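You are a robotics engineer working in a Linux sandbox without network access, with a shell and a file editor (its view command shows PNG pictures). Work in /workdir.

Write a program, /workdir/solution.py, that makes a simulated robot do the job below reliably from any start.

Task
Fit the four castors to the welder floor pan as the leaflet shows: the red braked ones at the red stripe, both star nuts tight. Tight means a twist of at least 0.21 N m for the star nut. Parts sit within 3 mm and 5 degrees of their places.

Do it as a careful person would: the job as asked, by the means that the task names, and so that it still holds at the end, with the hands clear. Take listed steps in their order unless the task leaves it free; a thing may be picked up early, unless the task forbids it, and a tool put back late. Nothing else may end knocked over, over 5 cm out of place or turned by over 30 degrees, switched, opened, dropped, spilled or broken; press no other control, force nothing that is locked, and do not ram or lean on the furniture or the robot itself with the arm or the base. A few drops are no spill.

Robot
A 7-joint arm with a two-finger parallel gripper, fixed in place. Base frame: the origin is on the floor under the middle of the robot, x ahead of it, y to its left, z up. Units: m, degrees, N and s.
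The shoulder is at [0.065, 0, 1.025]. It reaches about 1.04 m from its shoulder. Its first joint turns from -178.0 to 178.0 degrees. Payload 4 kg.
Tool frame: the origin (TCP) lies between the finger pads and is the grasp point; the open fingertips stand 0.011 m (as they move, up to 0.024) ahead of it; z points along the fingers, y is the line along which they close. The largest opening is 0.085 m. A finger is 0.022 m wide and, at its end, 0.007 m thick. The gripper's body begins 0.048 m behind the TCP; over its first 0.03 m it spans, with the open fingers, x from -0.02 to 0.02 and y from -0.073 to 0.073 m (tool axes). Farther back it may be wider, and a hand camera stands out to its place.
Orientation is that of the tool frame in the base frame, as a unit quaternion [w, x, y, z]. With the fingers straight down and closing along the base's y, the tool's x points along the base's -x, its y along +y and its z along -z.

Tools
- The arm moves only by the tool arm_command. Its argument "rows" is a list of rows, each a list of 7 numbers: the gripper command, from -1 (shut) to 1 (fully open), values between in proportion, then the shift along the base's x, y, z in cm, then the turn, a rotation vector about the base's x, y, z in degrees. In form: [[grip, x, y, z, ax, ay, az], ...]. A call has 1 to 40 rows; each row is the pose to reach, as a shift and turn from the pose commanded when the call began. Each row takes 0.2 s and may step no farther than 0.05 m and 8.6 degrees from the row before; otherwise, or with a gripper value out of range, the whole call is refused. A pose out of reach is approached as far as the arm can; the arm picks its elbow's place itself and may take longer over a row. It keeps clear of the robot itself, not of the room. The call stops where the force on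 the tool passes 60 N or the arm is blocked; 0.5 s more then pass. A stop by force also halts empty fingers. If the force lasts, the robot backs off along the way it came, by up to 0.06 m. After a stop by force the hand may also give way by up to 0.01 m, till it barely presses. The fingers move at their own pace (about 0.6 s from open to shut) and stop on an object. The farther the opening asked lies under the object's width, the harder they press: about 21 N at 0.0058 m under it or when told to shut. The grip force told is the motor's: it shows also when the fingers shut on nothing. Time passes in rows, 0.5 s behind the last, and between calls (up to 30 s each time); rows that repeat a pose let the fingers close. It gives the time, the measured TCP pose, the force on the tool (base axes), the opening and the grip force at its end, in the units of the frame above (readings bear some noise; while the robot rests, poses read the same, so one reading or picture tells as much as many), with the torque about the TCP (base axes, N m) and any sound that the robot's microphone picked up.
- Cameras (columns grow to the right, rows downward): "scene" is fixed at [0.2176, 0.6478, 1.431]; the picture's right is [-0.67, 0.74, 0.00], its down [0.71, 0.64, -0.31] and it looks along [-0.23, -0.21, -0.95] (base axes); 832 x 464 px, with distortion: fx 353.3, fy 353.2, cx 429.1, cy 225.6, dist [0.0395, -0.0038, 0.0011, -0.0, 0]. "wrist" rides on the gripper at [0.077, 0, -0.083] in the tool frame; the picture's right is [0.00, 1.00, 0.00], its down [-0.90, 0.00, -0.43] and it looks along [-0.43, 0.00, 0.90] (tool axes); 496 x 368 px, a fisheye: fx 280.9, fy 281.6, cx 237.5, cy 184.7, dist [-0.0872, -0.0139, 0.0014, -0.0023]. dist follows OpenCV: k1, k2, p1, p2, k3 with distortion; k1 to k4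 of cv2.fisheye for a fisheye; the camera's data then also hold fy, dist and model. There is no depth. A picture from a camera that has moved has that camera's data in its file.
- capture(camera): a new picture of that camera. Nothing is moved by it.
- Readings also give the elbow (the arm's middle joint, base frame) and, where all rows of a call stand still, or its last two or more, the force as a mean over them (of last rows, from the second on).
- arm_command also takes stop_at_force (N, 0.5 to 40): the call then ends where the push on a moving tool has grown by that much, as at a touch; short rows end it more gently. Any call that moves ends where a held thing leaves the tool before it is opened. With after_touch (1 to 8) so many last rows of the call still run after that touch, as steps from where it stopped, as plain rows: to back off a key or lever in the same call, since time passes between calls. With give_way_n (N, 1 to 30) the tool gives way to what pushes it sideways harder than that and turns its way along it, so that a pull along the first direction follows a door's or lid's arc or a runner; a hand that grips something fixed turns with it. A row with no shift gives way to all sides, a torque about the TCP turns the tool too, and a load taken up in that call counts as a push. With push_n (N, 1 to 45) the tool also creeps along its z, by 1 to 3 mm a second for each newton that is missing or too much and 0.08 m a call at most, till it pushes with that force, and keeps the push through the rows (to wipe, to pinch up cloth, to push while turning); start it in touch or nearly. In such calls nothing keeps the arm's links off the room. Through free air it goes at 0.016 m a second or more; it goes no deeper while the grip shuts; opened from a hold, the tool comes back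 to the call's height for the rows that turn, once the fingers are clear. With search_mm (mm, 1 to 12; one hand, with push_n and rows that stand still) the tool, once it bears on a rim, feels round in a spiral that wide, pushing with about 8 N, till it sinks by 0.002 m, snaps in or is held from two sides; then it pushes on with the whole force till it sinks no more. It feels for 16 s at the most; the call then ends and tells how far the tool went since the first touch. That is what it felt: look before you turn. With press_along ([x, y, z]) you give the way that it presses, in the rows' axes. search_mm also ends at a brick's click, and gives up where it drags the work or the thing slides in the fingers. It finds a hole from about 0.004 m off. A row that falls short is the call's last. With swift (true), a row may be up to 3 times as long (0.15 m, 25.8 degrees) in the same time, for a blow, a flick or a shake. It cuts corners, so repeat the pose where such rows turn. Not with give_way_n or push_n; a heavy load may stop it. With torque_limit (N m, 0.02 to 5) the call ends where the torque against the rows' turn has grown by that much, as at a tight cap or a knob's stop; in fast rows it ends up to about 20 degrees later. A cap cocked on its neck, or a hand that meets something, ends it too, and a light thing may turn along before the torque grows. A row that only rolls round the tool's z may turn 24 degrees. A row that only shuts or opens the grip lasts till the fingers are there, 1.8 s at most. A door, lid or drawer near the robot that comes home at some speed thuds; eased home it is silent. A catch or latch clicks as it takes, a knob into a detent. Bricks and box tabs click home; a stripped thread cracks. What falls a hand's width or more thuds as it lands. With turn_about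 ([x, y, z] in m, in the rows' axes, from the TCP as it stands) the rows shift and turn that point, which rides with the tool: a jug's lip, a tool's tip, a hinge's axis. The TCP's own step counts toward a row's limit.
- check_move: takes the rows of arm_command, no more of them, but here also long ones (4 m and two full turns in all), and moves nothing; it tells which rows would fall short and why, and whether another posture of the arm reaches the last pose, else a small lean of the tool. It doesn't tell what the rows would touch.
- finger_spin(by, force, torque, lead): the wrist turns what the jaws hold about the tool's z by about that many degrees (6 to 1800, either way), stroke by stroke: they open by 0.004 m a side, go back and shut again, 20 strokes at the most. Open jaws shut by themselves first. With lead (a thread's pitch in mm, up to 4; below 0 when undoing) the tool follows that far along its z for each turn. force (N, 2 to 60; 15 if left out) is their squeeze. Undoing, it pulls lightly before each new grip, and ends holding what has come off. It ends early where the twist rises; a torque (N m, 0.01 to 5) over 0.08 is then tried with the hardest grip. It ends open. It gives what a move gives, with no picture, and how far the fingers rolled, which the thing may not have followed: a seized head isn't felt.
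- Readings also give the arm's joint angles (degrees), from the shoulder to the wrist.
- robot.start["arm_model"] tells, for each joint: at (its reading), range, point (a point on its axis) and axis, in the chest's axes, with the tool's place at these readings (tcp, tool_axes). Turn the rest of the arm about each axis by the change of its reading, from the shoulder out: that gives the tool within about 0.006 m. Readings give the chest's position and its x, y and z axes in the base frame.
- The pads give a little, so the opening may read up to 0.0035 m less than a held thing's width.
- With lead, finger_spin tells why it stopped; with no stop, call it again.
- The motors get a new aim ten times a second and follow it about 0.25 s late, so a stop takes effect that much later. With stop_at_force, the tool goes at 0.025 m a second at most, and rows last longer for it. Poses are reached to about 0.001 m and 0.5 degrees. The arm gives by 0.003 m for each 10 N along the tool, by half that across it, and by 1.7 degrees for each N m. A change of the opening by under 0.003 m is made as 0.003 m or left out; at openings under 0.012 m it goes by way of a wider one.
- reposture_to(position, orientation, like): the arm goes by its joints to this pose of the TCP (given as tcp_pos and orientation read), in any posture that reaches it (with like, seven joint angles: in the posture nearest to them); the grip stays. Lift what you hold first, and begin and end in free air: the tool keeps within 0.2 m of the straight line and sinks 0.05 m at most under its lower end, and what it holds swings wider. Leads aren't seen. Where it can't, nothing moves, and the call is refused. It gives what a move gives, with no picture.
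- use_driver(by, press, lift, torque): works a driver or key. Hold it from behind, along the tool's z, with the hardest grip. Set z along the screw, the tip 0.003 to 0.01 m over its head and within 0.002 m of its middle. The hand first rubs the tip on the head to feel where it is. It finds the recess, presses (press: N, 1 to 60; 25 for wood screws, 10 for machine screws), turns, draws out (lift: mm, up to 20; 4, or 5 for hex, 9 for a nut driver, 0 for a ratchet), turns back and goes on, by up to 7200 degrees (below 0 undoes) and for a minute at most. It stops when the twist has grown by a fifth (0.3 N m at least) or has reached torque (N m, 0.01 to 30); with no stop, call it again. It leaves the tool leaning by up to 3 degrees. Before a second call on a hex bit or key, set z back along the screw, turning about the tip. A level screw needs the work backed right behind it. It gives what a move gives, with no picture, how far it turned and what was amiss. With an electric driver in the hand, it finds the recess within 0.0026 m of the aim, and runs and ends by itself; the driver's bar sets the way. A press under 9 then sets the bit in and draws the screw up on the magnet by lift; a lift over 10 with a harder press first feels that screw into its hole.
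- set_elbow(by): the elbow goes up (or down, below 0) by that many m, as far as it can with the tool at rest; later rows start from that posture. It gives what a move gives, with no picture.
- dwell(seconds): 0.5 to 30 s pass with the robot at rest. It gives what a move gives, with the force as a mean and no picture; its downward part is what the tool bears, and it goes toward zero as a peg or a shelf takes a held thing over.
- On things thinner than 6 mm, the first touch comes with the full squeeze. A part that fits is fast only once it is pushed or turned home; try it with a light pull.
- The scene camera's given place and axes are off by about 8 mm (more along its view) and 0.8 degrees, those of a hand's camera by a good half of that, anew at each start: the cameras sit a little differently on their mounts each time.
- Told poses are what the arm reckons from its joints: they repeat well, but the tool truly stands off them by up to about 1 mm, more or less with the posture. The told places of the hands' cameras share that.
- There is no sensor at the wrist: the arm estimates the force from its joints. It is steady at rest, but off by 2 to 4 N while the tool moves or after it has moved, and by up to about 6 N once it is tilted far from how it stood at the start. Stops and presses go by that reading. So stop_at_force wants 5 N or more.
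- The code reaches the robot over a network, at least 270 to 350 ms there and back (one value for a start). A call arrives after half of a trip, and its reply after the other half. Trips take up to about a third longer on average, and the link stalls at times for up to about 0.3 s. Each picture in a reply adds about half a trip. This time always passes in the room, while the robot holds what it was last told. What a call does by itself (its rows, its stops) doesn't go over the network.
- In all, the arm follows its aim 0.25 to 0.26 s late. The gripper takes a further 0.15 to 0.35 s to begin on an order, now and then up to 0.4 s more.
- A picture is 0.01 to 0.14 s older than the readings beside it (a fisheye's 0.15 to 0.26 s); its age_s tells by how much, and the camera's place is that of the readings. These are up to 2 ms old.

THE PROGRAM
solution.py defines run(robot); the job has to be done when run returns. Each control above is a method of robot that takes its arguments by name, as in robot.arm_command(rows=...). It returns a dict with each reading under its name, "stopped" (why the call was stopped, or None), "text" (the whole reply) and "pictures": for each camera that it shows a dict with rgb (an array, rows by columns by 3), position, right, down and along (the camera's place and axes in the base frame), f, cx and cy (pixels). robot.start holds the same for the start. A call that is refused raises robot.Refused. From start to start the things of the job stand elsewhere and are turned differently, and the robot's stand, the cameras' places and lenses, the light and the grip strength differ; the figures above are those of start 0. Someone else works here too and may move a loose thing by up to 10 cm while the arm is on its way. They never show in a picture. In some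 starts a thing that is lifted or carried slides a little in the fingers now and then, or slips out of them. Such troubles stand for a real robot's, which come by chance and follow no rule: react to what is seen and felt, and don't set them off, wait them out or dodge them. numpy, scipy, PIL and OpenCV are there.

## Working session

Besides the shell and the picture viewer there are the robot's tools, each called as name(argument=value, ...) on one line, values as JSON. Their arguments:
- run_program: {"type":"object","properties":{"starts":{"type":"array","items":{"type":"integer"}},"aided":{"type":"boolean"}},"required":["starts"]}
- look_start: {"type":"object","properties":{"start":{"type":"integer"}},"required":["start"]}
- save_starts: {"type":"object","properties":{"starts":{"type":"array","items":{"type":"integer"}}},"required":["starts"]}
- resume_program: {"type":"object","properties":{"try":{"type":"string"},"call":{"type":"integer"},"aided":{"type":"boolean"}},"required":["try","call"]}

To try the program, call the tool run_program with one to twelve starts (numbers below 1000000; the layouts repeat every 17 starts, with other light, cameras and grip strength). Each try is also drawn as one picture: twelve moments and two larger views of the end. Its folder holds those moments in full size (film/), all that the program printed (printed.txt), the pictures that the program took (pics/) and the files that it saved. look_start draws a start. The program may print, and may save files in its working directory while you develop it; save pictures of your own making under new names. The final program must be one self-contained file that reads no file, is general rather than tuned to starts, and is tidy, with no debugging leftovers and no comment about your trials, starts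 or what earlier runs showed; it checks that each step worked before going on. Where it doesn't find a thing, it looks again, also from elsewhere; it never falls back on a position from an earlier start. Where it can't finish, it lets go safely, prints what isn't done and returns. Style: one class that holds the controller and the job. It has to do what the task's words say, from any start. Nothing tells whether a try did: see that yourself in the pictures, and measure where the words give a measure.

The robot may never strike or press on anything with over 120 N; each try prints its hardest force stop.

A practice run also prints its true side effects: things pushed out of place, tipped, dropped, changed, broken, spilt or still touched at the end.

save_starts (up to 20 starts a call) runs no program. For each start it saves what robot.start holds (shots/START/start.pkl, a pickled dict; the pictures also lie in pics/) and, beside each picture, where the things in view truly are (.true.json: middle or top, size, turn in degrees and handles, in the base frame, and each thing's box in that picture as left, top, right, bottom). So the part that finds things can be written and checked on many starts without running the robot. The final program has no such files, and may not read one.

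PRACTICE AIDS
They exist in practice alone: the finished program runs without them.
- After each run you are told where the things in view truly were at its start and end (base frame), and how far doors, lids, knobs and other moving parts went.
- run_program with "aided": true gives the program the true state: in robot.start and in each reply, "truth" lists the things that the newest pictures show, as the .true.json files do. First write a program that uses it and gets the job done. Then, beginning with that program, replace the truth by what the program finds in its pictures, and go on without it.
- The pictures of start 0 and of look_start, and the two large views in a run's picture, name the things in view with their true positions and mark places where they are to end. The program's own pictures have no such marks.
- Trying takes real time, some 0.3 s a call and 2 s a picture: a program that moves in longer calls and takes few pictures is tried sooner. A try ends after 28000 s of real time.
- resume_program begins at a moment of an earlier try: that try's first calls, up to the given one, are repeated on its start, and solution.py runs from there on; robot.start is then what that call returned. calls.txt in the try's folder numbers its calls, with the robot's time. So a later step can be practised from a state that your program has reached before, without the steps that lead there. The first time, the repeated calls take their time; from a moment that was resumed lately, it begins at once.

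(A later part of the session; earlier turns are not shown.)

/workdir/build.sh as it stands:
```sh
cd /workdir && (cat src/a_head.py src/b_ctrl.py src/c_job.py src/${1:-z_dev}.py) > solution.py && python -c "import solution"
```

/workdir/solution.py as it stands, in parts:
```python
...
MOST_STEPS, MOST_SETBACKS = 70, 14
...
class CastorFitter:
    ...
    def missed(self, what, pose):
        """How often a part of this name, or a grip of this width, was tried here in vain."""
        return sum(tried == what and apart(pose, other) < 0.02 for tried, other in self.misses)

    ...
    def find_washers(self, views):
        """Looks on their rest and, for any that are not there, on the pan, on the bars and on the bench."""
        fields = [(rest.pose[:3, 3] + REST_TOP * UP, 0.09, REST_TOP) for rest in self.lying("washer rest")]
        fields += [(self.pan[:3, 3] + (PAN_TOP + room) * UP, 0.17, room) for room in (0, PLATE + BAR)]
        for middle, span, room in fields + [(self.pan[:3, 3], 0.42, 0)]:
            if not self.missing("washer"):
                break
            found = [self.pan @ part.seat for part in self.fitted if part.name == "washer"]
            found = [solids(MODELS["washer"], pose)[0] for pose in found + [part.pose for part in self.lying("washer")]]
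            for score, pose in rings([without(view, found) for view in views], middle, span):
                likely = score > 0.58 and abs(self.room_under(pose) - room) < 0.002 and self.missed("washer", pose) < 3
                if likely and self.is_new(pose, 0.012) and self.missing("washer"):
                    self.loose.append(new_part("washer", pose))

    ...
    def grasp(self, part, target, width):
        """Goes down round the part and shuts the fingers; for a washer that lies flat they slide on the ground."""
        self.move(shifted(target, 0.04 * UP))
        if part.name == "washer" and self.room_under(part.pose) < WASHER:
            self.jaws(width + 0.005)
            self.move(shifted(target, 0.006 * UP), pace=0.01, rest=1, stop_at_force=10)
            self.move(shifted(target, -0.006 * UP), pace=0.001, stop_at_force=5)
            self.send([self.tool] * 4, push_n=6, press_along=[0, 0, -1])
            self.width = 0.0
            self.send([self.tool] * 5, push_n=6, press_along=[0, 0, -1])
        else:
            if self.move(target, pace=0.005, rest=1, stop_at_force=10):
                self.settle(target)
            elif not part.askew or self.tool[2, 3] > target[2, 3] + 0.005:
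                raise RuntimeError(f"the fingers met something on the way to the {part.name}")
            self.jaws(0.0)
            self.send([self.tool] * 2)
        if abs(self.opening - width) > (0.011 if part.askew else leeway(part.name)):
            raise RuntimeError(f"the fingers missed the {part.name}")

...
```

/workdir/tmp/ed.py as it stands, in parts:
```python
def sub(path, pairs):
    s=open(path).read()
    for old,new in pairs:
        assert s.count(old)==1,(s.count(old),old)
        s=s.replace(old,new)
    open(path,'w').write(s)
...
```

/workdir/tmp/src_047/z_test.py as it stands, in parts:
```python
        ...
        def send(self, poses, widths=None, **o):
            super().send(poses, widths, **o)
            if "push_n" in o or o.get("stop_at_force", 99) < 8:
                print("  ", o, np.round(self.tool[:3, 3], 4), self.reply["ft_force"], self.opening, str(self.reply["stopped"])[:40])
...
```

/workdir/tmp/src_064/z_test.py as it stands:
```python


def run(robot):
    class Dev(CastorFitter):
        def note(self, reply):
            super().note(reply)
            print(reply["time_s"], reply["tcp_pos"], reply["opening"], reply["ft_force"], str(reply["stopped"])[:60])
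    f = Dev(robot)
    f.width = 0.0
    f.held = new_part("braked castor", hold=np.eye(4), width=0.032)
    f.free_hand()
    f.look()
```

```bash
cd /workdir; cat src/z_test.py; sed -n 1,75p src/a_head.py; ls runs | grep 071; for f in runs/071_*/printed.txt; do echo $f; head -c 1500 $f; done | head -80
```

```text
def run(robot):
    f = CastorFitter(robot)
    f.survey()
    rng = np.random.default_rng(int(f.bench * 1e8))
    on_pan = rng.random() < 0.5
    part = f.lying("washer")[0]
    home = f.pan[:3, 3] + PAN_TOP * UP if on_pan else f.spare_spot(f.pan)
    way = f.plan(part, part.pose, [frame(home + 0.004 * UP, yaw) for yaw in range(0, 360, 15)])
    f.pick(part, way.grip); f.set_down(way.goal)
    f.forget(f.loose[-1])
    pose = frame(home)
    variants = [(15, 10.5, 6, 0), (30, 10.5, 6, 0), (15, 10.5, 12, 0), (30, 10.5, 12, 0), (15, 10.5, 6, 21), (30, 10.5, 6, 21), (15, 8, 9, 20), (25, 8.5, 9, 20)]
    obstacles, points = f.obstacles(), hand_points(0.04)
    def tool_for(pose, heading, lean, aside):
        aside = aside * MM * np.sign(lean)
        tool = tool_frame(pose[:3, 3] + (0.0004 + (0.011 - abs(aside)) * np.sin(np.radians(abs(lean)))) * UP, heading, lean)
        return tool @ frame((aside, 0, -fingertip(0.024)))
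    for k in range(32):
        if k % 8 == 0:
            order = rng.permutation(8)
        lean, aside, push, ask = variants[order[k % 8]]
        try:
            options = [(f.awkwardness(tool_for(pose, h, s * lean, aside), points, obstacles) + rng.uniform(0, 0.5), h, s) for h in range(0, 360, 15) for s in (-1, 1)]
            cost, h, s = min(options)
            if cost > 10:
                print("no room"); continue
            f.hover(tool_for(pose, h, s * lean, aside), 0.024)
            view = f.look()
            found = rings([view], pose[:3, 3], 0.03)
            if not found or found[0][0] < 0.4:
                found = rings([f.look_from(aimed(pose[:3, 3], 0.22, 0, 10))], pose[:3, 3], 0.06)
                pose = found[0][1]
                f.hover(tool_for(pose, h, s * lean, aside), 0.024); view = f.look()
            else:
                pose = found[0][1]
            pose, _ = f.locate(view, "washer", pose)
            target = tool_for(pose, h, s * lean, aside)
            f.move(shifted(target, 0.04 * UP)); f.jaws(0.029)
            f.move(shifted(target, 0.006 * UP), pace=0.01, rest=1, stop_at_force=10)
            f.move(shifted(target, -0.006 * UP), pace=0.001, stop_at_force=5)
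            f.send([f.tool] * 4, push_n=push, press_along=[0, 0, -1])
            down = (f.tool[:3, 3] - target[:3, 3]) / MM
            local = f.tool[:3, :3].T @ (down * [1, 1, 0])
            f.width = ask * MM
            f.send([f.tool] * 5, push_n=push, press_along=[0, 0, -1])
            shut = ((f.tool[2, 3] - target[2, 3]) / MM, f.opening / MM, f.reply["grip_force"])
            f.move(shifted(f.tool, 0.008 * UP), pace=0.004)
            if ask:
                f.jaws(0.0)
            f.move(shifted(f.tool, 0.01 * UP), pace=0.005, rest=1)
            ok = abs(f.opening - 0.023) < 0.002
            tilt = ""
            if ok:
                v = f.look(); was = f.tool @ np.linalg.inv(target) @ pose
                got = fit([v], MODELS["washer"], was, (1.5, 1.5, 1.5, 3, 3, 0.02), (3, 2, 1.5, 1.2))
                tilt = "tilt %.0f share %.2f" % (tilt_of(got[0]), got[1])
            print("R", lean, aside, push, ask, "pan" if on_pan else "bench", s, "OK" if ok else "FAIL", "down", down.round(1), local[:2].round(1), "shut z%.1f o%.1f g%.0f" % shut, "o%.1f" % (f.opening / MM), tilt, round(twist_of(target)), flush=True)
            if ok:
                back = shifted(target, np.r_[np.clip(home - pose[:3, 3], -0.03, 0.03)[:2], 0])
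                f.move(at_height(back, f.tool[2, 3])); f.move(shifted(back, 0.002 * UP), pace=0.005, rest=1)
                pose = shifted(pose, back[:3, 3] - target[:3, 3])
                f.let_go()
            else:
                f.move(shifted(f.tool, 0.04 * UP))
        except Exception as e:
            print("error", e); f.move(shifted(f.tool, 0.04 * UP))
    print("\n" * 3 + "." * 700)
"""Fits four castors to the welder floor pan, in the order of the leaflet.

Braked castors (at the red stripe), plain castors, clamp bars, washers, star nuts.
Things are found by matching solid models to colour maps and measured by fitting their
edges in the wrist camera, whose mount is first calibrated on the pan's markings.
Lengths are in m (shapes of parts in mm), angles in degrees, poses are 4 x 4 matrices.
"""
import itertools
from types import SimpleNamespace

import cv2
import numpy as np
from scipy import ndimage
from scipy.optimize import least_squares
from scipy.spatial.transform import Rotation

MM = 0.001
UP = np.array([0.0, 0.0, 1.0])

SHOULDER = np.array([0.065, 0.0, 1.025])
HAND_LENGTH = 0.3095                    # wrist centre to TCP
UPPER_ARM, FOREARM = 0.421, 0.314
WRIST_RANGE = (0.265, 0.722)            # usable distance of the wrist from the shoulder
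TUCKED = 0.31                           # distance of the hand from the first joint with the upper arm upright
MOST_LEAN = 45                          # of the hand
LEAST_BEND = 10                         # of the wrist, which may flip over when it is straight
CAMERA_IN_TOOL = np.array([0.077, 0.0, -0.083])
CAMERA_AXES = Rotation.from_euler("zy", [90, -25.5], degrees=True).as_matrix().T
FULL_OPENING = 0.085
BENCH_GUESS = 0.73                      # replaced by the measured height
CELL = 0.005                            # of the bench map, which spans the arm's reach
MAP_HALF = 1.1

PAN_TOP, STUD_TOP = 0.020, 0.053        # above the pan's foot
STUD_X, SEAT_Y = 0.090, 0.066           # the stripe is at the pan's -x end
PLATE, BAR, BOSS, WASHER, NUT = 0.0025, 0.004, 0.017, 0.002, 0.013
REST_TOP, REST_SPAN = 0.015, 0.029
PIN = 0.006
MOST_TILT = 120                         # of a fallen part
PITCH, THREAD = 0.00125, 0.0075         # of the studs; a nut runs down by the thread's length

TONES = ("shade", "warmth", "blueness")
TONE_MIX = np.array([(1 / 3, 1 / 3, 1 / 3), (1.3, -1.3, 0), (0, -1.3, 1.3)])
CASTORS = ("braked castor", "plain castor")
ORDER = CASTORS + ("clamp bar", "washer", "star nut")
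FORK, WHEEL, TREAD, PLATE_SIDE, ENDS = 0.030, 0.020, 0.0497, 0.050, 0.069   # widths by which a castor may be held
WIDTHS = {"clamp bar": 0.026, "washer": 0.024, "star nut": 0.0275}
PLAY = 0.016                            # extra opening with which the fingers pass a part
NUT_PLAY = 0.012                        # the same between two strokes on a nut
HOVER = 0.055                           # height over a grasp from which the part is measured
TURN_STEP = 7.5                         # the most that the hand turns in a row
SWEEP = 45                              # of a stroke on a nut; longer ones drag the pan along
TIGHT = 0.21                            # N m
BAR_DRAG = 1.0                          # tightening drags a bar round by about this much
RUN_DOWN, MOST_STROKES = 46, 86         # strokes on a nut before it can be tight, and in all
CRUISE = 0.10                           # a height over the bench that clears all the parts
CLEARANCE = 0.025                       # between a carried part and what it passes over
SAG = 0.015                             # a castor can slide this much farther down in the fingers than other parts
LEAST_DETAIL = 2e5                      # pixels per square metre in which parts can be made out
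MOST_COST = 30.0                        # of a way to handle a part that is still worth trying
MOST_STEPS, MOST_SETBACKS = 70, 14


# ---------------------------------------------------------------- geometry

def frame(position=(0, 0, 0), yaw=0.0, pitch=0.0, roll=0.0):
    pose = np.eye(4)
    pose[:3, :3] = Rotation.from_euler("ZYX", [yaw, pitch, roll], degrees=True).as_matrix()
    pose[:3, 3] = position
    return pose


def tool_frame(position, heading, lean=0.0, roll=0.0):
    """Fingers down, camera behind the heading; lean tips the wrist towards the heading, roll to the side."""
    return frame(position, heading, roll=roll) @ frame(pitch=180.0 + lean)
071_start12
071_start13
071_start2
071_start231
071_start7
runs/071_start12/printed.txt
R 15 8 9 20 pan -1 FAIL down [ 0.6  0.3 -0.4] [0.6 0.1] shut z-0.0 o22.9 g18 o0.0  -20
R 15 10.5 6 0 pan 1 FAIL down [ 0.1  0.4 -0.8] [0.4 0.1] shut z1.3 o0.0 g19 o0.0  43
R 30 10.5 12 0 pan -1 OK down [ 0.4  0.3 -0.5] [0.3 0.3] shut z-0.1 o22.9 g24 o22.9 tilt 1 share 0.94 18
R 30 10.5 6 21 pan -1 OK down [ 0.4  0.5 -0.6] [ 0.6 -0.1] shut z-0.4 o22.9 g18 o22.9 tilt 2 share 0.73 -6
R 15 10.5 12 0 pan -1 FAIL down [-0.3  0.5 -0.7] [-0.  -0.6] shut z1.2 o0.0 g14 o0.0  -20
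R 30 10.5 6 0 pan -1 OK down [ 0.   0.3 -0.6] [ 0.2 -0.2] shut z-0.2 o22.9 g24 o22.9 tilt 1 share 0.75 -6
R 15 10.5 6 21 pan -1 FAIL down [-0.3  0.3 -0.4] [-0.1 -0.4] shut z1.9 o21.6 g0 o0.0  -20
R 25 8.5 9 20 pan -1 FAIL down [ 0.6  0.1 -0.7] [-0.1  0.6] shut z0.8 o21.6 g2 o0.0  42
R 25 8.5 9 20 pan -1 FAIL down [ 0.2  0.2 -0.6] [0.2 0.1] shut z-0.0 o20.3 g0 o0.0  6
R 30 10.5 12 0 pan -1 OK down [-0.   0.1 -0.8] [ 0.  -0.1] shut z-0.6 o22.9 g23 o22.9 tilt 1 share 0.82 -6
R 15 10.5 6 21 pan -1 FAIL down [ 0.4  0.2 -1. ] [ 0.4 -0.2] shut z1.9 o21.2 g0 o0.0  -46
R 30 10.5 6 0 pan -1 OK down [-0.1  0.2 -0.5] [0.2 0. ] shut z-0.1 o22.9 g23 o22.9 tilt 1 share 0.97 53
R 15 10.5 12 0 pan -1 OK down [ 0.3 -0.2 -0.6] [-0.1  0.3] shut z-0.1 o22.9 g24 o22.9 tilt 0 share 0.88 20
R 15 8 9 20 pan 1 FAIL down [-0.1  0.1 -0.8] [ 0.  -0.1] shut z1.5 o19.3 g8 o0.0  9
R 30 10.5 6 21 pan -1 FAIL down [ 0.6  0.2 -0.4] [ 0.6 -0. ] shut z0.0 o22.9 g17 o0.0  -29
R 15 10.5 6 0 pan 1 FAIL down [-0.   0.6 -0.6] [ 0.3 -0.6] shut z1.8 o0.0runs/071_start13/printed.txt
R 30 10.5 6 0 pan 1 OK down [ 0.6 -0.  -1.4] [-0.1  0.6] shut z-1.1 o22.7 g21 o22.7 tilt 1 share 0.56 58
R 30 10.5 12 0 pan 1 OK down [-0.5  0.5 -1.4] [-0.4 -0.5] shut z-1.0 o22.7 g21 o22.7 tilt 1 share 0.85 -72
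R 15 10.5 6 21 pan 1 OK down [ 0.1  0.8 -1.2] [ 0.1 -0.8] shut z-0.6 o22.7 g3 o22.7 tilt 3 share 0.79 -65
R 25 8.5 9 20 pan 1 FAIL down [ 0.1  0.6 -1.4] [ 0.2 -0.6] shut z-0.7 o22.4 g4 o0.0  -53
R 30 10.5 6 21 pan 1 FAIL down [-0.2  0.5 -1. ] [-0.1 -0.5] shut z1.8 o20.6 g0 o0.0  -55
R 15 10.5 6 0 pan -1 OK down [ 0.6  0.6 -1.3] [-0.   0.8] shut z-0.5 o22.7 g21 o22.7 tilt 1 share 0.83 70
R 15 10.5 12 0 pan 1 OK down [ 0.8  0.5 -1.4] [0.2 0.9] shut z-0.9 o22.7 g20 o22.7 tilt 2 share 0.80 51
R 15 8 9 20 pan 1 FAIL down [ 0.4  1.1 -1.4] [ 0.7 -1. ] shut z1.4 o19.9 g0 o0.0  -49
R 15 10.5 6 0 pan 1 FAIL down [-0.7  0.9 -1.1] [-0.4 -1.1] shut z1.2 o0.0 g11 o0.0  -49
R 30 10.5 6 0 pan 1 FAIL down [-0.1  0.6 -1.1] [ 0.6 -0.1] shut z-0.8 o23.1 g20 o0.0  39
R 30 10.5 6 21 pan 1 OK down [ 0.2 -0.1 -1.2] [-0.1  0.2] shut z-0.8 o22.7 g20 o22.7 tilt 2 share 0.68 39
R 15 10.5 12 0 pan 1 FAIL down [ 1.3 -0.1 -1.6] [0.3 1.3] shut z-0.6 o23.1 g19 o0.0  18
R 15 10.5 6 21 pan 1 OK down [ 0.1  0.7 -0.9] [ 0.5 -0.6] shut z-0.7 o22.7 g19 o22.7 tilt 2 share 0.85 -33
R 15 8 9 20 pan 1 FAIL down [ 0.5  0.2 -1.2] [0.2 0.5] shut z0.7 o21.7 g20 o0.0  35
R 25 8.5 9 20 pan 1 FAIL down [ 0.4  0.8 -1.4] [ 0.8 -0. ] shut z-0.9 o22.7 g20 o0.0  1
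R 30 10.5 12 0 pan 1 OK down [ 0.   0.6 -1.3] [ 0.3 -0.5] runs/071_start2/printed.txt
R 15 10.5 6 21 pan 1 FAIL down [-0.2  0.2 -0.4] [-0.  -0.2] shut z2.8 o20.5 g0 o0.0  -18
R 15 10.5 12 0 pan 1 FAIL down [-0.4  0.7 -0.7] [ 0.4 -0.7] shut z2.2 o0.0 g24 o0.0  -1
R 15 10.5 6 0 pan -1 FAIL down [-0.1  0.2 -0.7] [ 0.1 -0.1] shut z1.7 o0.0 g27 o0.0  -1
R 30 10.5 12 0 pan -1 FAIL down [ 0.2 -0.  -0.7] [-0.   0.2] shut z1.9 o0.0 g24 o0.0  23
R 15 8 9 20 pan 1 FAIL down [-0.4  0.2 -0.2] [-0.2 -0.3] shut z0.8 o22.4 g18 o0.0  -35
R 30 10.5 6 21 pan -1 OK down [ 0.1 -0.  -0.2] [0.1 0.1] shut z0.2 o22.7 g19 o22.7 tilt 1 share 0.87 -23
R 30 10.5 6 0 pan -1 FAIL down [ 0.   0.5 -0.3] [0.3 0.3] shut z2.4 o0.0 g24 o0.0  47
R 25 8.5 9 20 pan -1 FAIL down [ 0.5  0.7 -0.4] [0.3 0.8] shut z0.7 o20.5 g7 o0.0  49
R 30 10.5 6 21 pan -1 FAIL down [ 0.2  0.4 -0.1] [0.4 0.2] shut z1.5 o21.3 g2 o0.0  23
R 15 10.5 12 0 pan 1 FAIL down [ 0.1  0.5 -0.4] [0.5 0. ] shut z1.8 o0.0 g6 o0.0  17
R 15 10.5 6 21 pan 1 OK down [ 0.6  0.1 -0.2] [-0.1  0.6] shut z0.5 o22.7 g18 o22.7 tilt 2 share 0.90 51
R 15 8 9 20 pan -1 FAIL down [ 0.4 -0.2 -0.4] [-0.2  0.4] shut z0.7 o21.3 g4 o0.0  26
R 15 10.5 6 0 pan 1 FAIL down [ 0.   0.1 -0.4] [ 0.1 -0.1] shut z2.0 o0.0 g24 o0.0  -18
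R 25 8.5 9 20 pan -1 FAIL down [ 0.3  0.3 -0.2] [ 0.3 -0.2] shut z0.1 o22.7 g19 o0.0  -50
R 30 10.5 12 0 pan -1 OK down [ 0.1  0.3 -0.4] [0.2 0.2] shut z-0.1 o22.7 g32 o22.7 tilt 1 share 0.91 34
R 30 10.5 6 0 pan -1 FAIL down [ 0.4  0.4 -0.5] [ 0.2 -0.4] shut z2.3 o0.0 g24 o0.0  -61
R 30 10.5 12 0 pan -1 OK down [ 0.  -0.5 -0.4] runs/071_start231/printed.txt
R 15 10.5 12 0 pan -1 OK down [ 0.2  0.6 -1.2] [ 0.2 -0.6] shut z-1.0 o22.9 g36 o22.9 tilt 1 share 0.94 -51
R 15 10.5 6 0 pan -1 FAIL down [ 0.3 -0.1 -1.3] [0.2 0.2] shut z-0.5 o22.9 g37 o0.0  -24
R 15 10.5 6 21 pan 1 FAIL down [-0.3  0.2 -0.8] [ 0.2 -0.3] shut z1.9 o21.1 g0 o0.0  38
R 15 8 9 20 pan 1 FAIL down [ 0.1  0.5 -1.1] [ 0.2 -0.4] shut z0.8 o21.1 g2 o0.0  -47
R 30 10.5 6 21 pan -1 FAIL down [ 0.1  0.4 -1.1] [ 0.  -0.4] shut z-0.8 o23.1 g18 o0.0  -59
R 30 10.5 6 0 pan 1 OK down [ 0.   0.2 -1.2] [0.1 0.1] shut z-0.7 o22.9 g38 o22.9 tilt 1 share 0.63 61
R 30 10.5 12 0 pan 1 FAIL down [-0.3  0.5 -1.6] [-0.2 -0.6] shut z-0.8 o22.9 g35 o0.0  -54
R 25 8.5 9 20 pan -1 FAIL down [ 0.3  0.4 -1. ] [0.1 0.5] shut z0.2 o19.6 g11 o0.0  53
R 15 10.5 6 0 pan -1 OK down [ 0.5 -0.2 -1.1] [0.4 0.4] shut z-0.5 o22.9 g40 o22.9 tilt 1 share 0.87 -24
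R 15 8 9 20 pan -1 FAIL down [ 0.   0.6 -1.3] [0.5 0.2] shut z-0.3 o21.6 g19 o0.0  43
R 30 10.5 12 0 pan 1 FAIL down [ 0.7  0.  -1.2] [0.  0.7] shut z-1.0 o22.9 g40 o0.0  43
R 30 10.5 6 0 pan -1 OK down [-0.3  0.2 -1.1] [-0.3 -0.1] shut z-0.7 o22.9 g40 o22.9 tilt 0 share 0.96 -60
R 15 10.5 6 21 pan -1 OK down [-0.3 -0.1 -0.9] [-0.1 -0.3] shut z-0.4 o22.9 g19 o22.9 tilt 1 share 0.79 30
R 15 10.5 12 0 pan 1 FAIL down [ 0.2  0.3 -1.5] [0.3 0.1] shut z-1.0 o23.5 g37 o0.0  21
R 25 8.5 9 20 pan -1 OK down [-0.1  0.1 -1.3] [-0.1 -0.1] shut z-0.6 o22.9 g19 o22.9 tilt 2 share 1.00 -61
R 30 10.5 6 21 pan -1 OK down [ 0.5 -0.  -0.8] [ 0.4 -0.1] shut z-0.runs/071_start7/printed.txt
R 15 8 9 20 pan 1 FAIL down [ 0.2  0.9 -0.9] [ 0.1 -0.9] shut z0.3 o22.4 g5 o0.0  -65
R 30 10.5 6 21 pan 1 OK down [ 0.9  0.  -1. ] [-0.4  0.8] shut z-0.6 o22.7 g4 o22.7 tilt 1 share 0.85 75
R 30 10.5 6 0 pan 1 OK down [-0.   0.7 -0.4] [ 0.2 -0.7] shut z-0.2 o22.7 g20 o22.7 tilt 0 share 0.77 -55
R 15 10.5 6 0 pan 1 OK down [-0.3  0.7 -0.7] [-0.1 -0.7] shut z-0.4 o22.7 g21 o22.7 tilt 0 share 0.90 -49
R 15 10.5 6 21 pan -1 FAIL down [ 0.1  0.4 -0.9] [0.2 0.4] shut z2.2 o21.3 g0 o0.0  70
R 25 8.5 9 20 pan 1 FAIL down [ 0.5  0.5 -0.9] [ 0.6 -0.2] shut z-0.1 o22.4 g4 o0.0  -35
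R 15 10.5 12 0 pan 1 OK down [-0.2  0.6 -1.1] [-0.  -0.6] shut z-0.5 o22.7 g19 o22.7 tilt 2 share 0.82 -48
R 30 10.5 12 0 pan 1 OK down [-0.2  1.  -0.9] [ 0.1 -1. ] shut z-0.7 o22.7 g21 o22.7 tilt 1 share 0.88 -55
R 15 10.5 6 21 pan 1 OK down [-0.2  0.2 -0.8] [-0.  -0.3] shut z-0.3 o22.7 g20 o22.7 tilt 1 share 0.79 -15
R 15 10.5 12 0 pan 1 FAIL down [ 0.5  0.7 -0.7] [0.8 0.3] shut z-0.3 o23.2 g20 o0.0  19
R 30 10.5 6 21 pan 1 FAIL down [ 0.6 -0.1 -0.8] [-0.2  0.5] shut z-0.3 o23.2 g20 o0.0  58
R 30 10.5 6 0 pan 1 FAIL down [ 0.4  0.7 -0.7] [ 0.5 -0.5] shut z-0.1 o23.2 g21 o0.0  -56
R 15 10.5 6 0 pan 1 OK down [ 0.3  1.1 -0.8] [1.1 0. ] shut z0.2 o22.7 g19 o22.7 tilt 1 share 0.90 18
R 30 10.5 12 0 pan 1 FAIL down [ 0.5  0.5 -1.4] [ 0.6 -0.2] shut z-0.6 o23.2 g19 o0.0  -37
```

```bash
cd /workdir; grep -n "def grips" -A42 src/a_head.py; cat runs/071_*/printed.txt | grep '^R' | awk '{k=$2" "$3" "$4" "$5; n[k]++; if($8=="OK") ok[k]++; else { match($0,/shut z[-0-9.]+ o[0-9.]+/); s=substr($0,RSTART,RLENGTH); split(s,a," "); o=substr(a[3],2)+0; if(o>22.3) lost[k]++; else ride[k]++}} END{for(k in n) print k, "n",n[k],"ok",ok[k],"lost",lost[k],"ride",ride[k]}' | sort
```

```text
15 10.5 12 0 n 20 ok 12 lost 3 ride 5
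15 10.5 6 0 n 20 ok 8 lost 1 ride 11
15 10.5 6 21 n 20 ok 9 lost 1 ride 10
15 8 9 20 n 20 ok 4 lost 4 ride 12
25 8.5 9 20 n 20 ok 5 lost 7 ride 8
30 10.5 12 0 n 20 ok 11 lost 6 ride 3
30 10.5 6 0 n 20 ok 11 lost 4 ride 5
30 10.5 6 21 n 20 ok 9 lost 6 ride 5
```

```bash
cd /workdir; grep -n "def .*grips" src/*.py; grep -n "def grips" -A45 src/*.py | cut -d- -f3- | head -70; grep -n "def rings" -A32 src/*.py | cut -d- -f3-
```

```text
src/b_ctrl.py:59:def grips(name, underneath):
src/b_ctrl.py:84:def righting_grips(name, pose, floor):
src/b_ctrl.py:59:def grips(name, underneath):
    """Ways to hold a part that has this much room under it, the least leaning first.

    The hand leans only about the line of closing, so that the pads stay flat on the part.
    A castor is held by its fork; held by its tread it swings, which will do for fetching it.
    A washer that lies flat is pinched between the low corners of leaning fingertips."""
    flat = name == "washer" and underneath < WASHER
    leans = sorted(range(-MOST_LEAN, MOST_LEAN + 1, 5), key=abs)
    for lean in (lean for lean in leans if abs(lean) >= 15 * flat):
        for heading in range(0, 360, 90 if name in CASTORS else 15):
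            square = heading % 180 == 0
            if name in CASTORS:
                width, steady, cost = (FORK, True, 0) if square else (TREAD, False, 2)
                tool = tool_frame((0.008, 0, 0.0375) if square else (0.014, 0, 0.0445), heading, lean)
                tool = tool @ frame((0, 0, -0.0045))
            else:
                width, steady, cost = WIDTHS[name], True, 0.7 * (name == "clamp bar" and not square)
                lowest = {"clamp bar": 0.002 if square else BAR + 0.0015, "star nut": 0.002,
                          "washer": max(-0.006, 0.0004 - underneath)}[name]
                aside = 0.0105 * np.sign(lean) if flat else 0.005 * np.clip(lean / 20, -1, 1)
                tool = tool_frame((0, 0, lowest + (0.011 - abs(aside)) * np.sin(np.radians(abs(lean)))), heading, lean)
                tool = tool @ frame((aside, 0, -fingertip(width)))
            yield SimpleNamespace(tool=tool, width=width, steady=steady, cost=cost + (lean / 25) ** 2 + abs(lean) / 25)


def righting_grips(name, pose, floor):
    """Ways to take a part that lies askew, each with the way it then hangs and the lean and twists to set it down at.

    A castor swings upright under its wheel. What lies on its side is tipped most of the way back; where there is
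    no room or reach for that, it is first only moved and laid across the arm, by whichever sides are free."""
    model, tilt = MODELS[name], tilt_of(pose)
    heart, yaw, top = heart_of(model, pose), yaw_of(pose), np.degrees(np.arctan2(pose[1, 2], pose[0, 2]))
    hanging = frame(heart, yaw) @ frame(np.negative(model.heart))

    def ways(headings, width, past, price, change=0, cost=0, aim=heart, twists=range(-90, 91, 45)):
        for heading, lean in itertools.product(headings, range(-MOST_LEAN, MOST_LEAN + 1, 5)):
            tool = tool_frame(aim, heading, lean) @ frame((0, 0, past - fingertip(width)))
            tool = shifted(tool, max(0, floor + 0.0025 - lowest_tip(tool, width)) * UP)
            if name == "clamp bar" and change:          # the fingers have to pass the bar's arms
                tool = shifted(tool, (BAR + 0.0025 - lowest_tip(np.linalg.inv(pose) @ tool, width)) * pose[:3, 2])
            if abs(lean + change) <= MOST_LEAN:
                yield SimpleNamespace(tool=tool, width=width, hold=np.linalg.inv(tool) @ hanging, end=lean + change,
                                      twists=twists, cost=cost + price * (lean ** 2 + (lean + change) ** 2) / 2000)
    if name in CASTORS and abs(pose[2, 1]) < 0.6:
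        yield from ways((yaw, yaw + 180), WHEEL, -0.015, 2 + tilt / 20)
        yield from ways((yaw + 90, yaw + 270) if tilt < 30 else (), TREAD, 0.008, 4)
src/a_head.py:650:def rings(views, middle, span):
    """Places round a middle and level with it where a washer seems to lie, each with its score, the best first."""
    grid = level_grid(middle, middle[2] + WASHER, round(span / MM) + 15, MM)
    tones = np.dstack([mosaic(views, colour, grid) for colour in TONES])
    grey, scores = mosaic(views, "grey", grid), 0
    for angle in range(0, 360, 15):
        offsets = [np.rint(size * direction(angle)[:2]).astype(int) for size in (2, 7, 10, 14)]
        steps = np.linalg.norm(np.diff([np.roll(tones, offset, (0, 1)) for offset in offsets], axis=0), axis=-1)
        scores += ramp(np.minimum(steps[0], steps[2]) - steps[1], -0.02, 0.06) * np.roll(grey, offsets[1], (0, 1)) / 24
    scores = cv2.GaussianBlur(scores, (0, 0), 1.5)
    peaks = (scores == ndimage.maximum_filter(scores, 21)) & (scores > 0.2) & (np.abs(grid - middle).max(-1) <= span)
    return sorted(zip(scores[peaks], map(frame, grid[peaks] - WASHER * UP)), key=rating, reverse=True)


def candidates(views, model, z, where, count, doubt=0.0):
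    """Places where the model's key colour is densest, less the doubt about each."""
    grid, size = bench_grid(z + model.key_z), model.blob / CELL
    share = mosaic(views, model.key, grid)
    dense = cv2.GaussianBlur(share, (0, 0), 0.4 * size) - 0.8 * cv2.GaussianBlur(share, (0, 0), 2.0 * size)
    peaks = (dense == ndimage.maximum_filter(dense, 7)) & (dense > 0.15) & where
    order = np.argsort((doubt - dense)[peaks])[:count]
    return [frame(point - model.key_z * UP) for point in grid[peaks][order]]
```

```bash
cd /workdir; cp src/z_test.py src/z_exp4.py; cat > tmp/e90.py <<'EOF'
import sys; sys.path.insert(0, "tmp")
from ed import *
sub(C, [("""            self.send([self.tool] * 4, push_n=6, press_along=[0, 0, -1])
            self.width = 0.0
            self.send([self.tool] * 5, push_n=6, press_along=[0, 0, -1])
""", """            self.send([self.tool] * 4, push_n=12, press_along=[0, 0, -1])
            self.width = 0.0
            self.send([self.tool] * 5, push_n=12, press_along=[0, 0, -1])
"""),
('self.missed("washer", pose) < 3', 'self.missed("washer", pose) < 7')])
sub(A, [("MOST_STEPS, MOST_SETBACKS = 70, 14", "MOST_STEPS, MOST_SETBACKS = 90, 22")])
EOF
cat tmp/ed.py | head -30; python tmp/e90.py; sh build.sh z_final; awk 'length>120' solution.py; diff tmp/sol_064.py solution.py | head -150
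```

```text
def sub(path, pairs):
    s=open(path).read()
    for old,new in pairs:
        assert s.count(old)==1,(s.count(old),old)
        s=s.replace(old,new)
    open(path,'w').write(s)
def between(path,a,b):
    s=open(path).read(); i=s.index(a); return s[i:s.index(b,i)]
A,B,C='/workdir/src/a_head.py','/workdir/src/b_ctrl.py','/workdir/src/c_job.py'
46c46
< FORK, WHEEL, TREAD, PLATE_SIDE = 0.030, 0.020, 0.0497, 0.050    # widths by which a castor may be held
---
> FORK, WHEEL, TREAD, PLATE_SIDE, ENDS = 0.030, 0.020, 0.0497, 0.050, 0.069   # widths by which a castor may be held
61c61
< MOST_STEPS, MOST_SETBACKS = 70, 14
---
> MOST_STEPS, MOST_SETBACKS = 90, 22
759c759
<     no room for that, it is first only moved and laid across the arm, a castor also by the edges of its plate."""
---
>     no room or reach for that, it is first only moved and laid across the arm, by whichever sides are free."""
761c761
<     heart, yaw = heart_of(model, pose), yaw_of(pose)
---
>     heart, yaw, top = heart_of(model, pose), yaw_of(pose), np.degrees(np.arctan2(pose[1, 2], pose[0, 2]))
780c780
<         hanging, top = pose, np.degrees(np.arctan2(pose[1, 2], pose[0, 2]))
---
>         hanging = pose
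790a791,793
>     if name in CASTORS and tilt > 85:           # only then does a pad come to lie flat under the plate
>         hanging, middle = pose, heart - 0.0125 * direction(top)
>         yield from ways((top + 90, top + 270), ENDS, 0.006, 4, cost=12, aim=middle, twists=(0,))
1181c1184
<                 likely = score > 0.58 and abs(self.room_under(pose) - room) < 0.002 and self.missed("washer", pose) < 3
---
>                 likely = score > 0.58 and abs(self.room_under(pose) - room) < 0.002 and self.missed("washer", pose) < 7
1224c1227
<         score *= ramp(np.mean(coloured), 0.03, 0.12)
---
>         score *= ramp(np.mean(coloured), 0.03, 0.12) * at_cells(self.outline.top, heart_of(model, pose))
1371,1375c1374,1382
<         worth = np.minimum(room, size + 0.03) - 0.3 * distances(heart)
<         shift = bench_grid(heart[2]).reshape(-1, 3)[worth.argmax()] - heart
<         length, ways = np.linalg.norm(shift), [(MOST_COST, None)]
<         for heading, lean in itertools.product(range(0, 360, 15), range(-20, 21, 10)) if length > 0.008 else []:
<             tips = tool_frame(np.r_[heart[:2], body[:, 2].max()] + 0.006 * shift / length, heading, lean)
---
>         shifts = np.vstack([np.outer(np.arange(0.025, 0.1, 0.01), direction(angle)) for angle in range(0, 360, 15)])
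>         rooms = at_cells(room, heart + np.multiply.outer(np.linspace(0, 1, 9), shifts))
>         worth = np.minimum(rooms[-1], size + 0.03) + 0.1 * rooms[-1] + 4 * np.minimum(rooms.min(0), size)
>         worth -= 0.3 * np.linalg.norm(shifts, axis=1) + np.maximum(np.abs(radius((heart + shifts).T) - 0.57) - 0.09, 0)
>         shift, ways = shifts[worth.argmax()], [(MOST_COST, None)]
>         crown = np.r_[heart[:2], at_cells(grown(relief(solids(model, part.pose)), CELL), heart)]
>         ahead = 0.003 * (-self.missed("drag", part.pose) % 3)       # each attempt bears on another spot
>         for heading, lean in itertools.product(range(0, 360, 15), range(-40, 41, 10)):
>             tips = tool_frame(crown + ahead * shift / np.linalg.norm(shift), heading, lean)
1430c1437
<             self.send([self.tool] * 4, push_n=6, press_along=[0, 0, -1])
---
>             self.send([self.tool] * 4, push_n=12, press_along=[0, 0, -1])
1432c1439
<             self.send([self.tool] * 5, push_n=6, press_along=[0, 0, -1])
---
>             self.send([self.tool] * 5, push_n=12, press_along=[0, 0, -1])
```

```bash
cd /workdir/tmp; export OMP_NUM_THREADS=1 OPENBLAS_NUM_THREADS=1; time python t75.py 2>&1 | tail -15 | cut -c1-200; cp ../solution.py sol_072.py; rm -rf src_072; cp -r ../src src_072
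```

```text
[('braked castor', array([0.544, 0.271])), ('braked castor', array([0.257, 0.571])), ('plain castor', array([0.216, 0.648])), ('plain castor', array([0.611, 0.385])), ('clamp bar', array([0.531, 0.131
['fit a braked castor', 'fit a plain castor', 'fit a plain castor', 'fit a clamp bar', 'fit a clamp bar', 'fit a washer', 'fit a washer', 'fit a star nut', 'fit a star nut', 'tighten a star nut', 'tig
plain castor [np.float64(0.0), np.float64(0.3)]
clamp bar [np.float64(1.8), np.float64(1.2)]
washer [np.float64(1.7), np.float64(1.7)]
star nut [np.float64(1.2), np.float64(1.2)]
0.02
-96.05729184896154
ok
ok
ok
real	2m25.494s
user	2m23.638s
sys	0m2.753s
```

run_program(starts=[259,260,261,262,263,264,265,266,267,268,269,270])

```text
start 259: the program ran to its end; ended at 1422 s after 600 calls; force stops 0; side effects: none; picture: runs/072_start259/film.png
truly, at the start (base frame, m): welder floor pan middle [0.409, 0.453, 0.756], turned -47.0 degrees; braked castor middle [0.545, 0.271, 0.732], turned -121.0 degrees; braked castor middle [0.257, 0.571, 0.732], turned -72.0 degrees; clamp bar middle [0.078, 0.581, 0.739], turned 122.0 degrees; wide washer middle [0.356, 0.292, 0.746], turned -50.0 degrees; plain castor middle [0.215, 0.648, 0.732], turned -47.0 degrees; plain castor middle [0.61, 0.385, 0.732], turned -54.0 degrees; clamp bar middle [0.531, 0.13, 0.739], turned 167.0 degrees; wide washer middle [0.393, 0.248, 0.746], turned -50.0 degrees; star nut middle [0.197, 0.514, 0.736], turned -93.0 degrees; star nut middle [0.416, 0.167, 0.736], turned -35.0 degrees; washer rest middle [0.375, 0.27, 0.737], turned -50.0 degrees; braked castor wheel middle [0.261, 0.558, 0.771], turned to -0.0 degrees (shut 0.0, open 360.0); braked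 castor wheel middle [0.538, 0.259, 0.771], turned to -0.0 degrees (shut 0.0, open 360.0); braked castor pedal middle [0.267, 0.538, 0.742], turned to -0.0 degrees (shut 0.0, open 24.0); braked castor fork middle [0.258, 0.566, 0.752], turned to 0.0 degrees (shut 0.0, open 360.0)
truly, at the end (base frame, m): welder floor pan middle [0.409, 0.452, 0.756], turned -48.0 degrees; braked castor middle [0.299, 0.474, 0.752], turned -138.0 degrees; braked castor middle [0.397, 0.562, 0.752], turned 42.0 degrees; clamp bar middle [0.348, 0.518, 0.76], turned 133.0 degrees; plain castor middle [0.42, 0.341, 0.752], turned -138.0 degrees; plain castor middle [0.518, 0.429, 0.752], turned 42.0 degrees; clamp bar middle [0.469, 0.385, 0.76], turned 133.0 degrees; star nut middle [0.469, 0.385, 0.778], turned -102.0 degrees; star nut middle [0.349, 0.518, 0.778], turned -42.0 degrees; plain castor wheel middle [0.41, 0.331, 0.791], turned to -0.8 degrees (shut 0.0, open 360.0); plain castor wheel middle [0.528, 0.439, 0.791], turned to -1.3 degrees (shut 0.0, open 360.0); plain castor fork middle [0.416, 0.338, 0.772], turned to 0.7 degrees (shut 0.0, open 360.0); plain castor fork middle [0.522, 0.433, 0.772], turned to 1.0 degrees (shut 0.0, open 360.0); braked castor wheel middle [0.407, 0.572, 0.791], turned to -1.5 degrees (shut 0.0, open 360.0); braked castor wheel middle [0.289, 0.465, 0.791], turned to -0.0 degrees (shut 0.0, open 360.0); washer rest middle [0.375, 0.27, 0.737], turned -50.0 degrees
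truly, parts that move: braked castor wheel turns from 0 (shut) to 360 (open) degrees: -0 at the start, -0 to -0 on the way, -0 at the end; braked castor wheel turns from 0 (shut) to 360 (open) degrees: -0 at the start, -0 to -0 on the way, -0 at the end; braked castor pedal turns from 0 (shut) to 24 (open) degrees: -0 at the start, -0 to -0 on the way, -0 at the end; braked castor fork turns from 0 (shut) to 360 (open) degrees: 0 at the start, -0.1 to 1.7 on the way, 1.6 at the end; braked castor wheel turns from 0 (shut) to 360 (open) degrees: -0 at the start, -1 to -0 on the way, -0 at the end; plain castor wheel turns from 0 (shut) to 360 (open) degrees: -0 at the start, -0.4 to -0 on the way, -0.4 at the end; plain castor fork turns from 0 (shut) to 360 (open) degrees: 0 at the start, 0 to 1.3 on the way, 1 at the end; braked castor pedal turns from 0 (shut) to 24 (open) degrees: -0 at the start, -0 to -0 on the way, -0 at the end
Done: all four castors are fitted and both nuts are tight.

start 260: the program ran to its end; ended at 1332 s after 572 calls; force stops 0; side effects: none; picture: runs/072_start260/film.png
truly, at the start (base frame, m): welder floor pan middle [0.357, 0.544, 0.756], turned 15.0 degrees; braked castor middle [0.446, 0.265, 0.732], turned 64.0 degrees; braked castor middle [0.094, 0.632, 0.732], turned 16.0 degrees; clamp bar middle [0.188, 0.8, 0.739], turned -43.0 degrees; wide washer middle [0.156, 0.423, 0.746], turned -48.0 degrees; plain castor middle [0.216, 0.687, 0.732], turned 48.0 degrees; plain castor middle [0.474, 0.378, 0.732], turned -107.0 degrees; clamp bar middle [0.542, 0.257, 0.739], turned 133.0 degrees; wide washer middle [0.195, 0.38, 0.746], turned -48.0 degrees; star nut middle [0.07, 0.527, 0.736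], turned -130.0 degrees; star nut middle [0.344, 0.206, 0.736], turned 4.0 degrees; braked castor wheel middle [0.108, 0.636, 0.771], turned to -0.0 degrees (shut 0.0, open 360.0); braked castor fork middle [0.099, 0.634, 0.752], turned to 0.0 degrees (shut 0.0, open 360.0); brass outlet guide middle [-0.019, 0.7, 0.746], turned 45.0 degrees; grooved feed roll middle [-0.078, 0.735, 0.736], turned -45.0 degrees; braked castor pedal middle [0.127, 0.642, 0.742], turned to -0.0 degrees (shut 0.0, open 24.0)
truly, at the end (base frame, m): welder floor pan middle [0.357, 0.545, 0.756], turned 15.0 degrees; braked castor middle [0.253, 0.585, 0.752], turned 105.0 degrees; braked castor middle [0.288, 0.457, 0.752], turned -74.0 degrees; clamp bar middle [0.27, 0.52, 0.76], turned 16.0 degrees; plain castor middle [0.426, 0.632, 0.752], turned 106.0 degrees; plain castor middle [0.461, 0.505, 0.752], turned -75.0 degrees; clamp bar middle [0.444, 0.568, 0.76], turned -164.0 degrees; star nut middle [0.444, 0.569, 0.778], turned 156.0 degrees; star nut middle [0.27, 0.521, 0.778], turned -39.0 degrees; plain castor wheel middle [0.465, 0.492, 0.791], turned to -0.3 degrees (shut 0.0, open 360.0); plain castor fork middle [0.462, 0.5, 0.772], turned to -0.4 degrees (shut 0.0, open 360.0); plain castor wheel middle [0.422, 0.646, 0.791], turned to -0.1 degrees (shut 0.0, open 360.0); plain castor fork middle [0.425, 0.637, 0.772], turned to 0.2 degrees (shut 0.0, open 360.0); braked castor wheel middle [0.291, 0.444, 0.791], turned to -0.7 degrees (shut 0.0, open 360.0); braked castor fork middle [0.289, 0.452, 0.772], turned to -0.6 degrees (shut 0.0, open 360.0); braked castor wheel middle [0.249, 0.598, 0.791], turned to 0.1 degrees (shut 0.0, open 360.0)
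truly, parts that move: braked castor wheel turns from 0 (shut) to 360 (open) degrees: -0 at the start, -0.7 to -0 on the way, -0.7 at the end; braked castor fork turns from 0 (shut) to 360 (open) degrees: 0 at the start, -1.1 to 0.8 on the way, -0.6 at the end; braked castor pedal turns from 0 (shut) to 24 (open) degrees: -0 at the start, -0 to -0 on the way, -0 at the end; plain castor wheel turns from 0 (shut) to 360 (open) degrees: -0 at the start, -0 to -0 on the way, -0 at the end; plain castor fork turns from 0 (shut) to 360 (open) degrees: 0 at the start, -0.4 to 0.1 on the way, -0.3 at the end; plain castor wheel turns from 0 (shut) to 360 (open) degrees: -0 at the start, -0 to -0 on the way, -0 at the end; plain castor fork turns from 0 (shut) to 360 (open) degrees: 0 at the start, 0 to 0 on the way, 0 at the end; plain castor fork turns from 0 (shut) to 360 (open) degrees: 0 at the start, 0 to 0 on the way, 0 at the end
Done: all four castors are fitted and both nuts are tight.

start 261: the program ran to its end; ended at 2180 s after 966 calls; force stops 0; side effects: none; picture: runs/072_start261/film.png
truly, at the start (base frame, m): welder floor pan middle [0.364, 0.478, 0.756], turned 132.0 degrees; braked castor middle [0.503, 0.299, 0.732], turned -166.0 degrees; braked castor middle [0.216, 0.626, 0.732], turned 174.0 degrees; clamp bar middle [0.187, 0.454, 0.739], turned 56.0 degrees; wide washer middle [0.22, 0.374, 0.746], turned -45.0 degrees; plain castor middle [0.29, 0.769, 0.732], turned 98.0 degrees; plain castor middle [0.629, 0.364, 0.732], turned 155.0 degrees; clamp bar middle [0.384, 0.235, 0.739], turned -80.0 degrees; wide washer middle [0.261, 0.333, 0.746], turned -45.0 degrees; star nut middle [0.142, 0.405, 0.736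], turned -27.0 degrees; star nut middle [0.326, 0.297, 0.736], turned 37.0 degrees; washer rest middle [0.24, 0.354, 0.737], turned -45.0 degrees; braked castor wheel middle [0.202, 0.628, 0.771], turned to -0.0 degrees (shut 0.0, open 360.0); braked castor fork middle [0.211, 0.627, 0.752], turned to 0.0 degrees (shut 0.0, open 360.0); braked castor pedal middle [0.181, 0.63, 0.742], turned to -0.0 degrees (shut 0.0, open 24.0); braked castor wheel middle [0.489, 0.295, 0.771], turned to -0.0 degrees (shut 0.0, open 360.0)
truly, at the end (base frame, m): welder floor pan middle [0.353, 0.477, 0.756], turned 133.0 degrees; braked castor middle [0.366, 0.366, 0.752], turned -137.0 degrees; braked castor middle [0.459, 0.466, 0.757], turned 44.0 degrees; clamp bar middle [0.293, 0.542, 0.762], turned 150.0 degrees; wide washer middle [0.227, 0.371, 0.738], turned -27.0 degrees; plain castor middle [0.341, 0.588, 0.752], turned 43.0 degrees; plain castor middle [0.238, 0.504, 0.757], turned -137.0 degrees; clamp bar middle [0.415, 0.41, 0.762], turned -60.0 degrees; wide washer middle [0.247, 0.349, 0.748], turned 44.0 degrees; star nut middle [0.142, 0.405, 0.736], turned -27.0 degrees; star nut middle [0.326, 0.297, 0.736], turned 37.0 degrees; plain castor wheel middle [0.235, 0.487, 0.794], turned to -5.7 degrees (shut 0.0, open 360.0); plain castor fork middle [0.238, 0.497, 0.776], turned to 14.2 degrees (shut 0.0, open 360.0); washer rest middle [0.232, 0.363, 0.737], turned -43.0 degrees; plain castor wheel middle [0.351, 0.597, 0.791], turned to -7.0 degrees (shut 0.0, open 360.0); braked castor wheel middle [0.355, 0.357, 0.791], turned to -10.2 degrees (shut 0.0, open 360.0)
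truly, parts that move: braked castor wheel turns from 0 (shut) to 360 (open) degrees: -0 at the start, -0 to -0 on the way, -0 at the end; braked castor fork turns from 0 (shut) to 360 (open) degrees: 0 at the start, -5.8 to 2.2 on the way, -2.9 at the end; braked castor pedal turns from 0 (shut) to 24 (open) degrees: -0 at the start, -0 to -0 on the way, -0 at the end; braked castor wheel turns from 0 (shut) to 360 (open) degrees: -0 at the start, -0 to -0 on the way, -0 at the end; braked castor wheel turns from 0 (shut) to 360 (open) degrees: -0 at the start, -14.4 to -0 on the way, -10.2 at the end; plain castor wheel turns from 0 (shut) to 360 (open) degrees: -0 at the start, -7 to 1.7 on the way, -5.7 at the end; plain castor fork turns from 0 (shut) to 360 (open) degrees: 0 at the start, -0.7 to 14.2 on the way, 14.2 at the end; braked castor wheel turns from 0 (shut) to 360 (open) degrees: -0.1 at the start, -0.1 to -0.1 on the way, -0.1 at the end
Setback after 214 s: the braked castor does not sit in its place
Setback after 350 s: the plain castor does not sit in its place
Setback after 712 s: the clamp bar does not sit in its place
Setback after 1120 s: the washer does not go on
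Setback after 1158 s: the washer left the fingers
Setback after 1339 s: the washer does not go on
Setback after 1532 s: the washer does not go on
Setback after 1607 s: the fingers missed the washer
Setback after 1639 s: no washer was found
Setback after 1680 s: no washer was found
Setback after 1723 s: no washer was found
Setback after 1767 s: no washer was found
Setback after 1809 s: no washer was found
Setback after 1848 s: no washer was found
Setback after 1888 s: no washer was found
Setback after 1928 s: no washer was found
Setback after 1968 s: no washer was found
Setback after 2008 s: no washer was found
Setback after 2049 s: no washer was found
Setback after 2087 s: no washer was found
Setback after 2128 s: no washer was found
Setback after 2167 s: no washer was found
Not done: fit a washer, fit a washer, fit a star nut, fit a star nut, tighten a star nut, tighten a star nut

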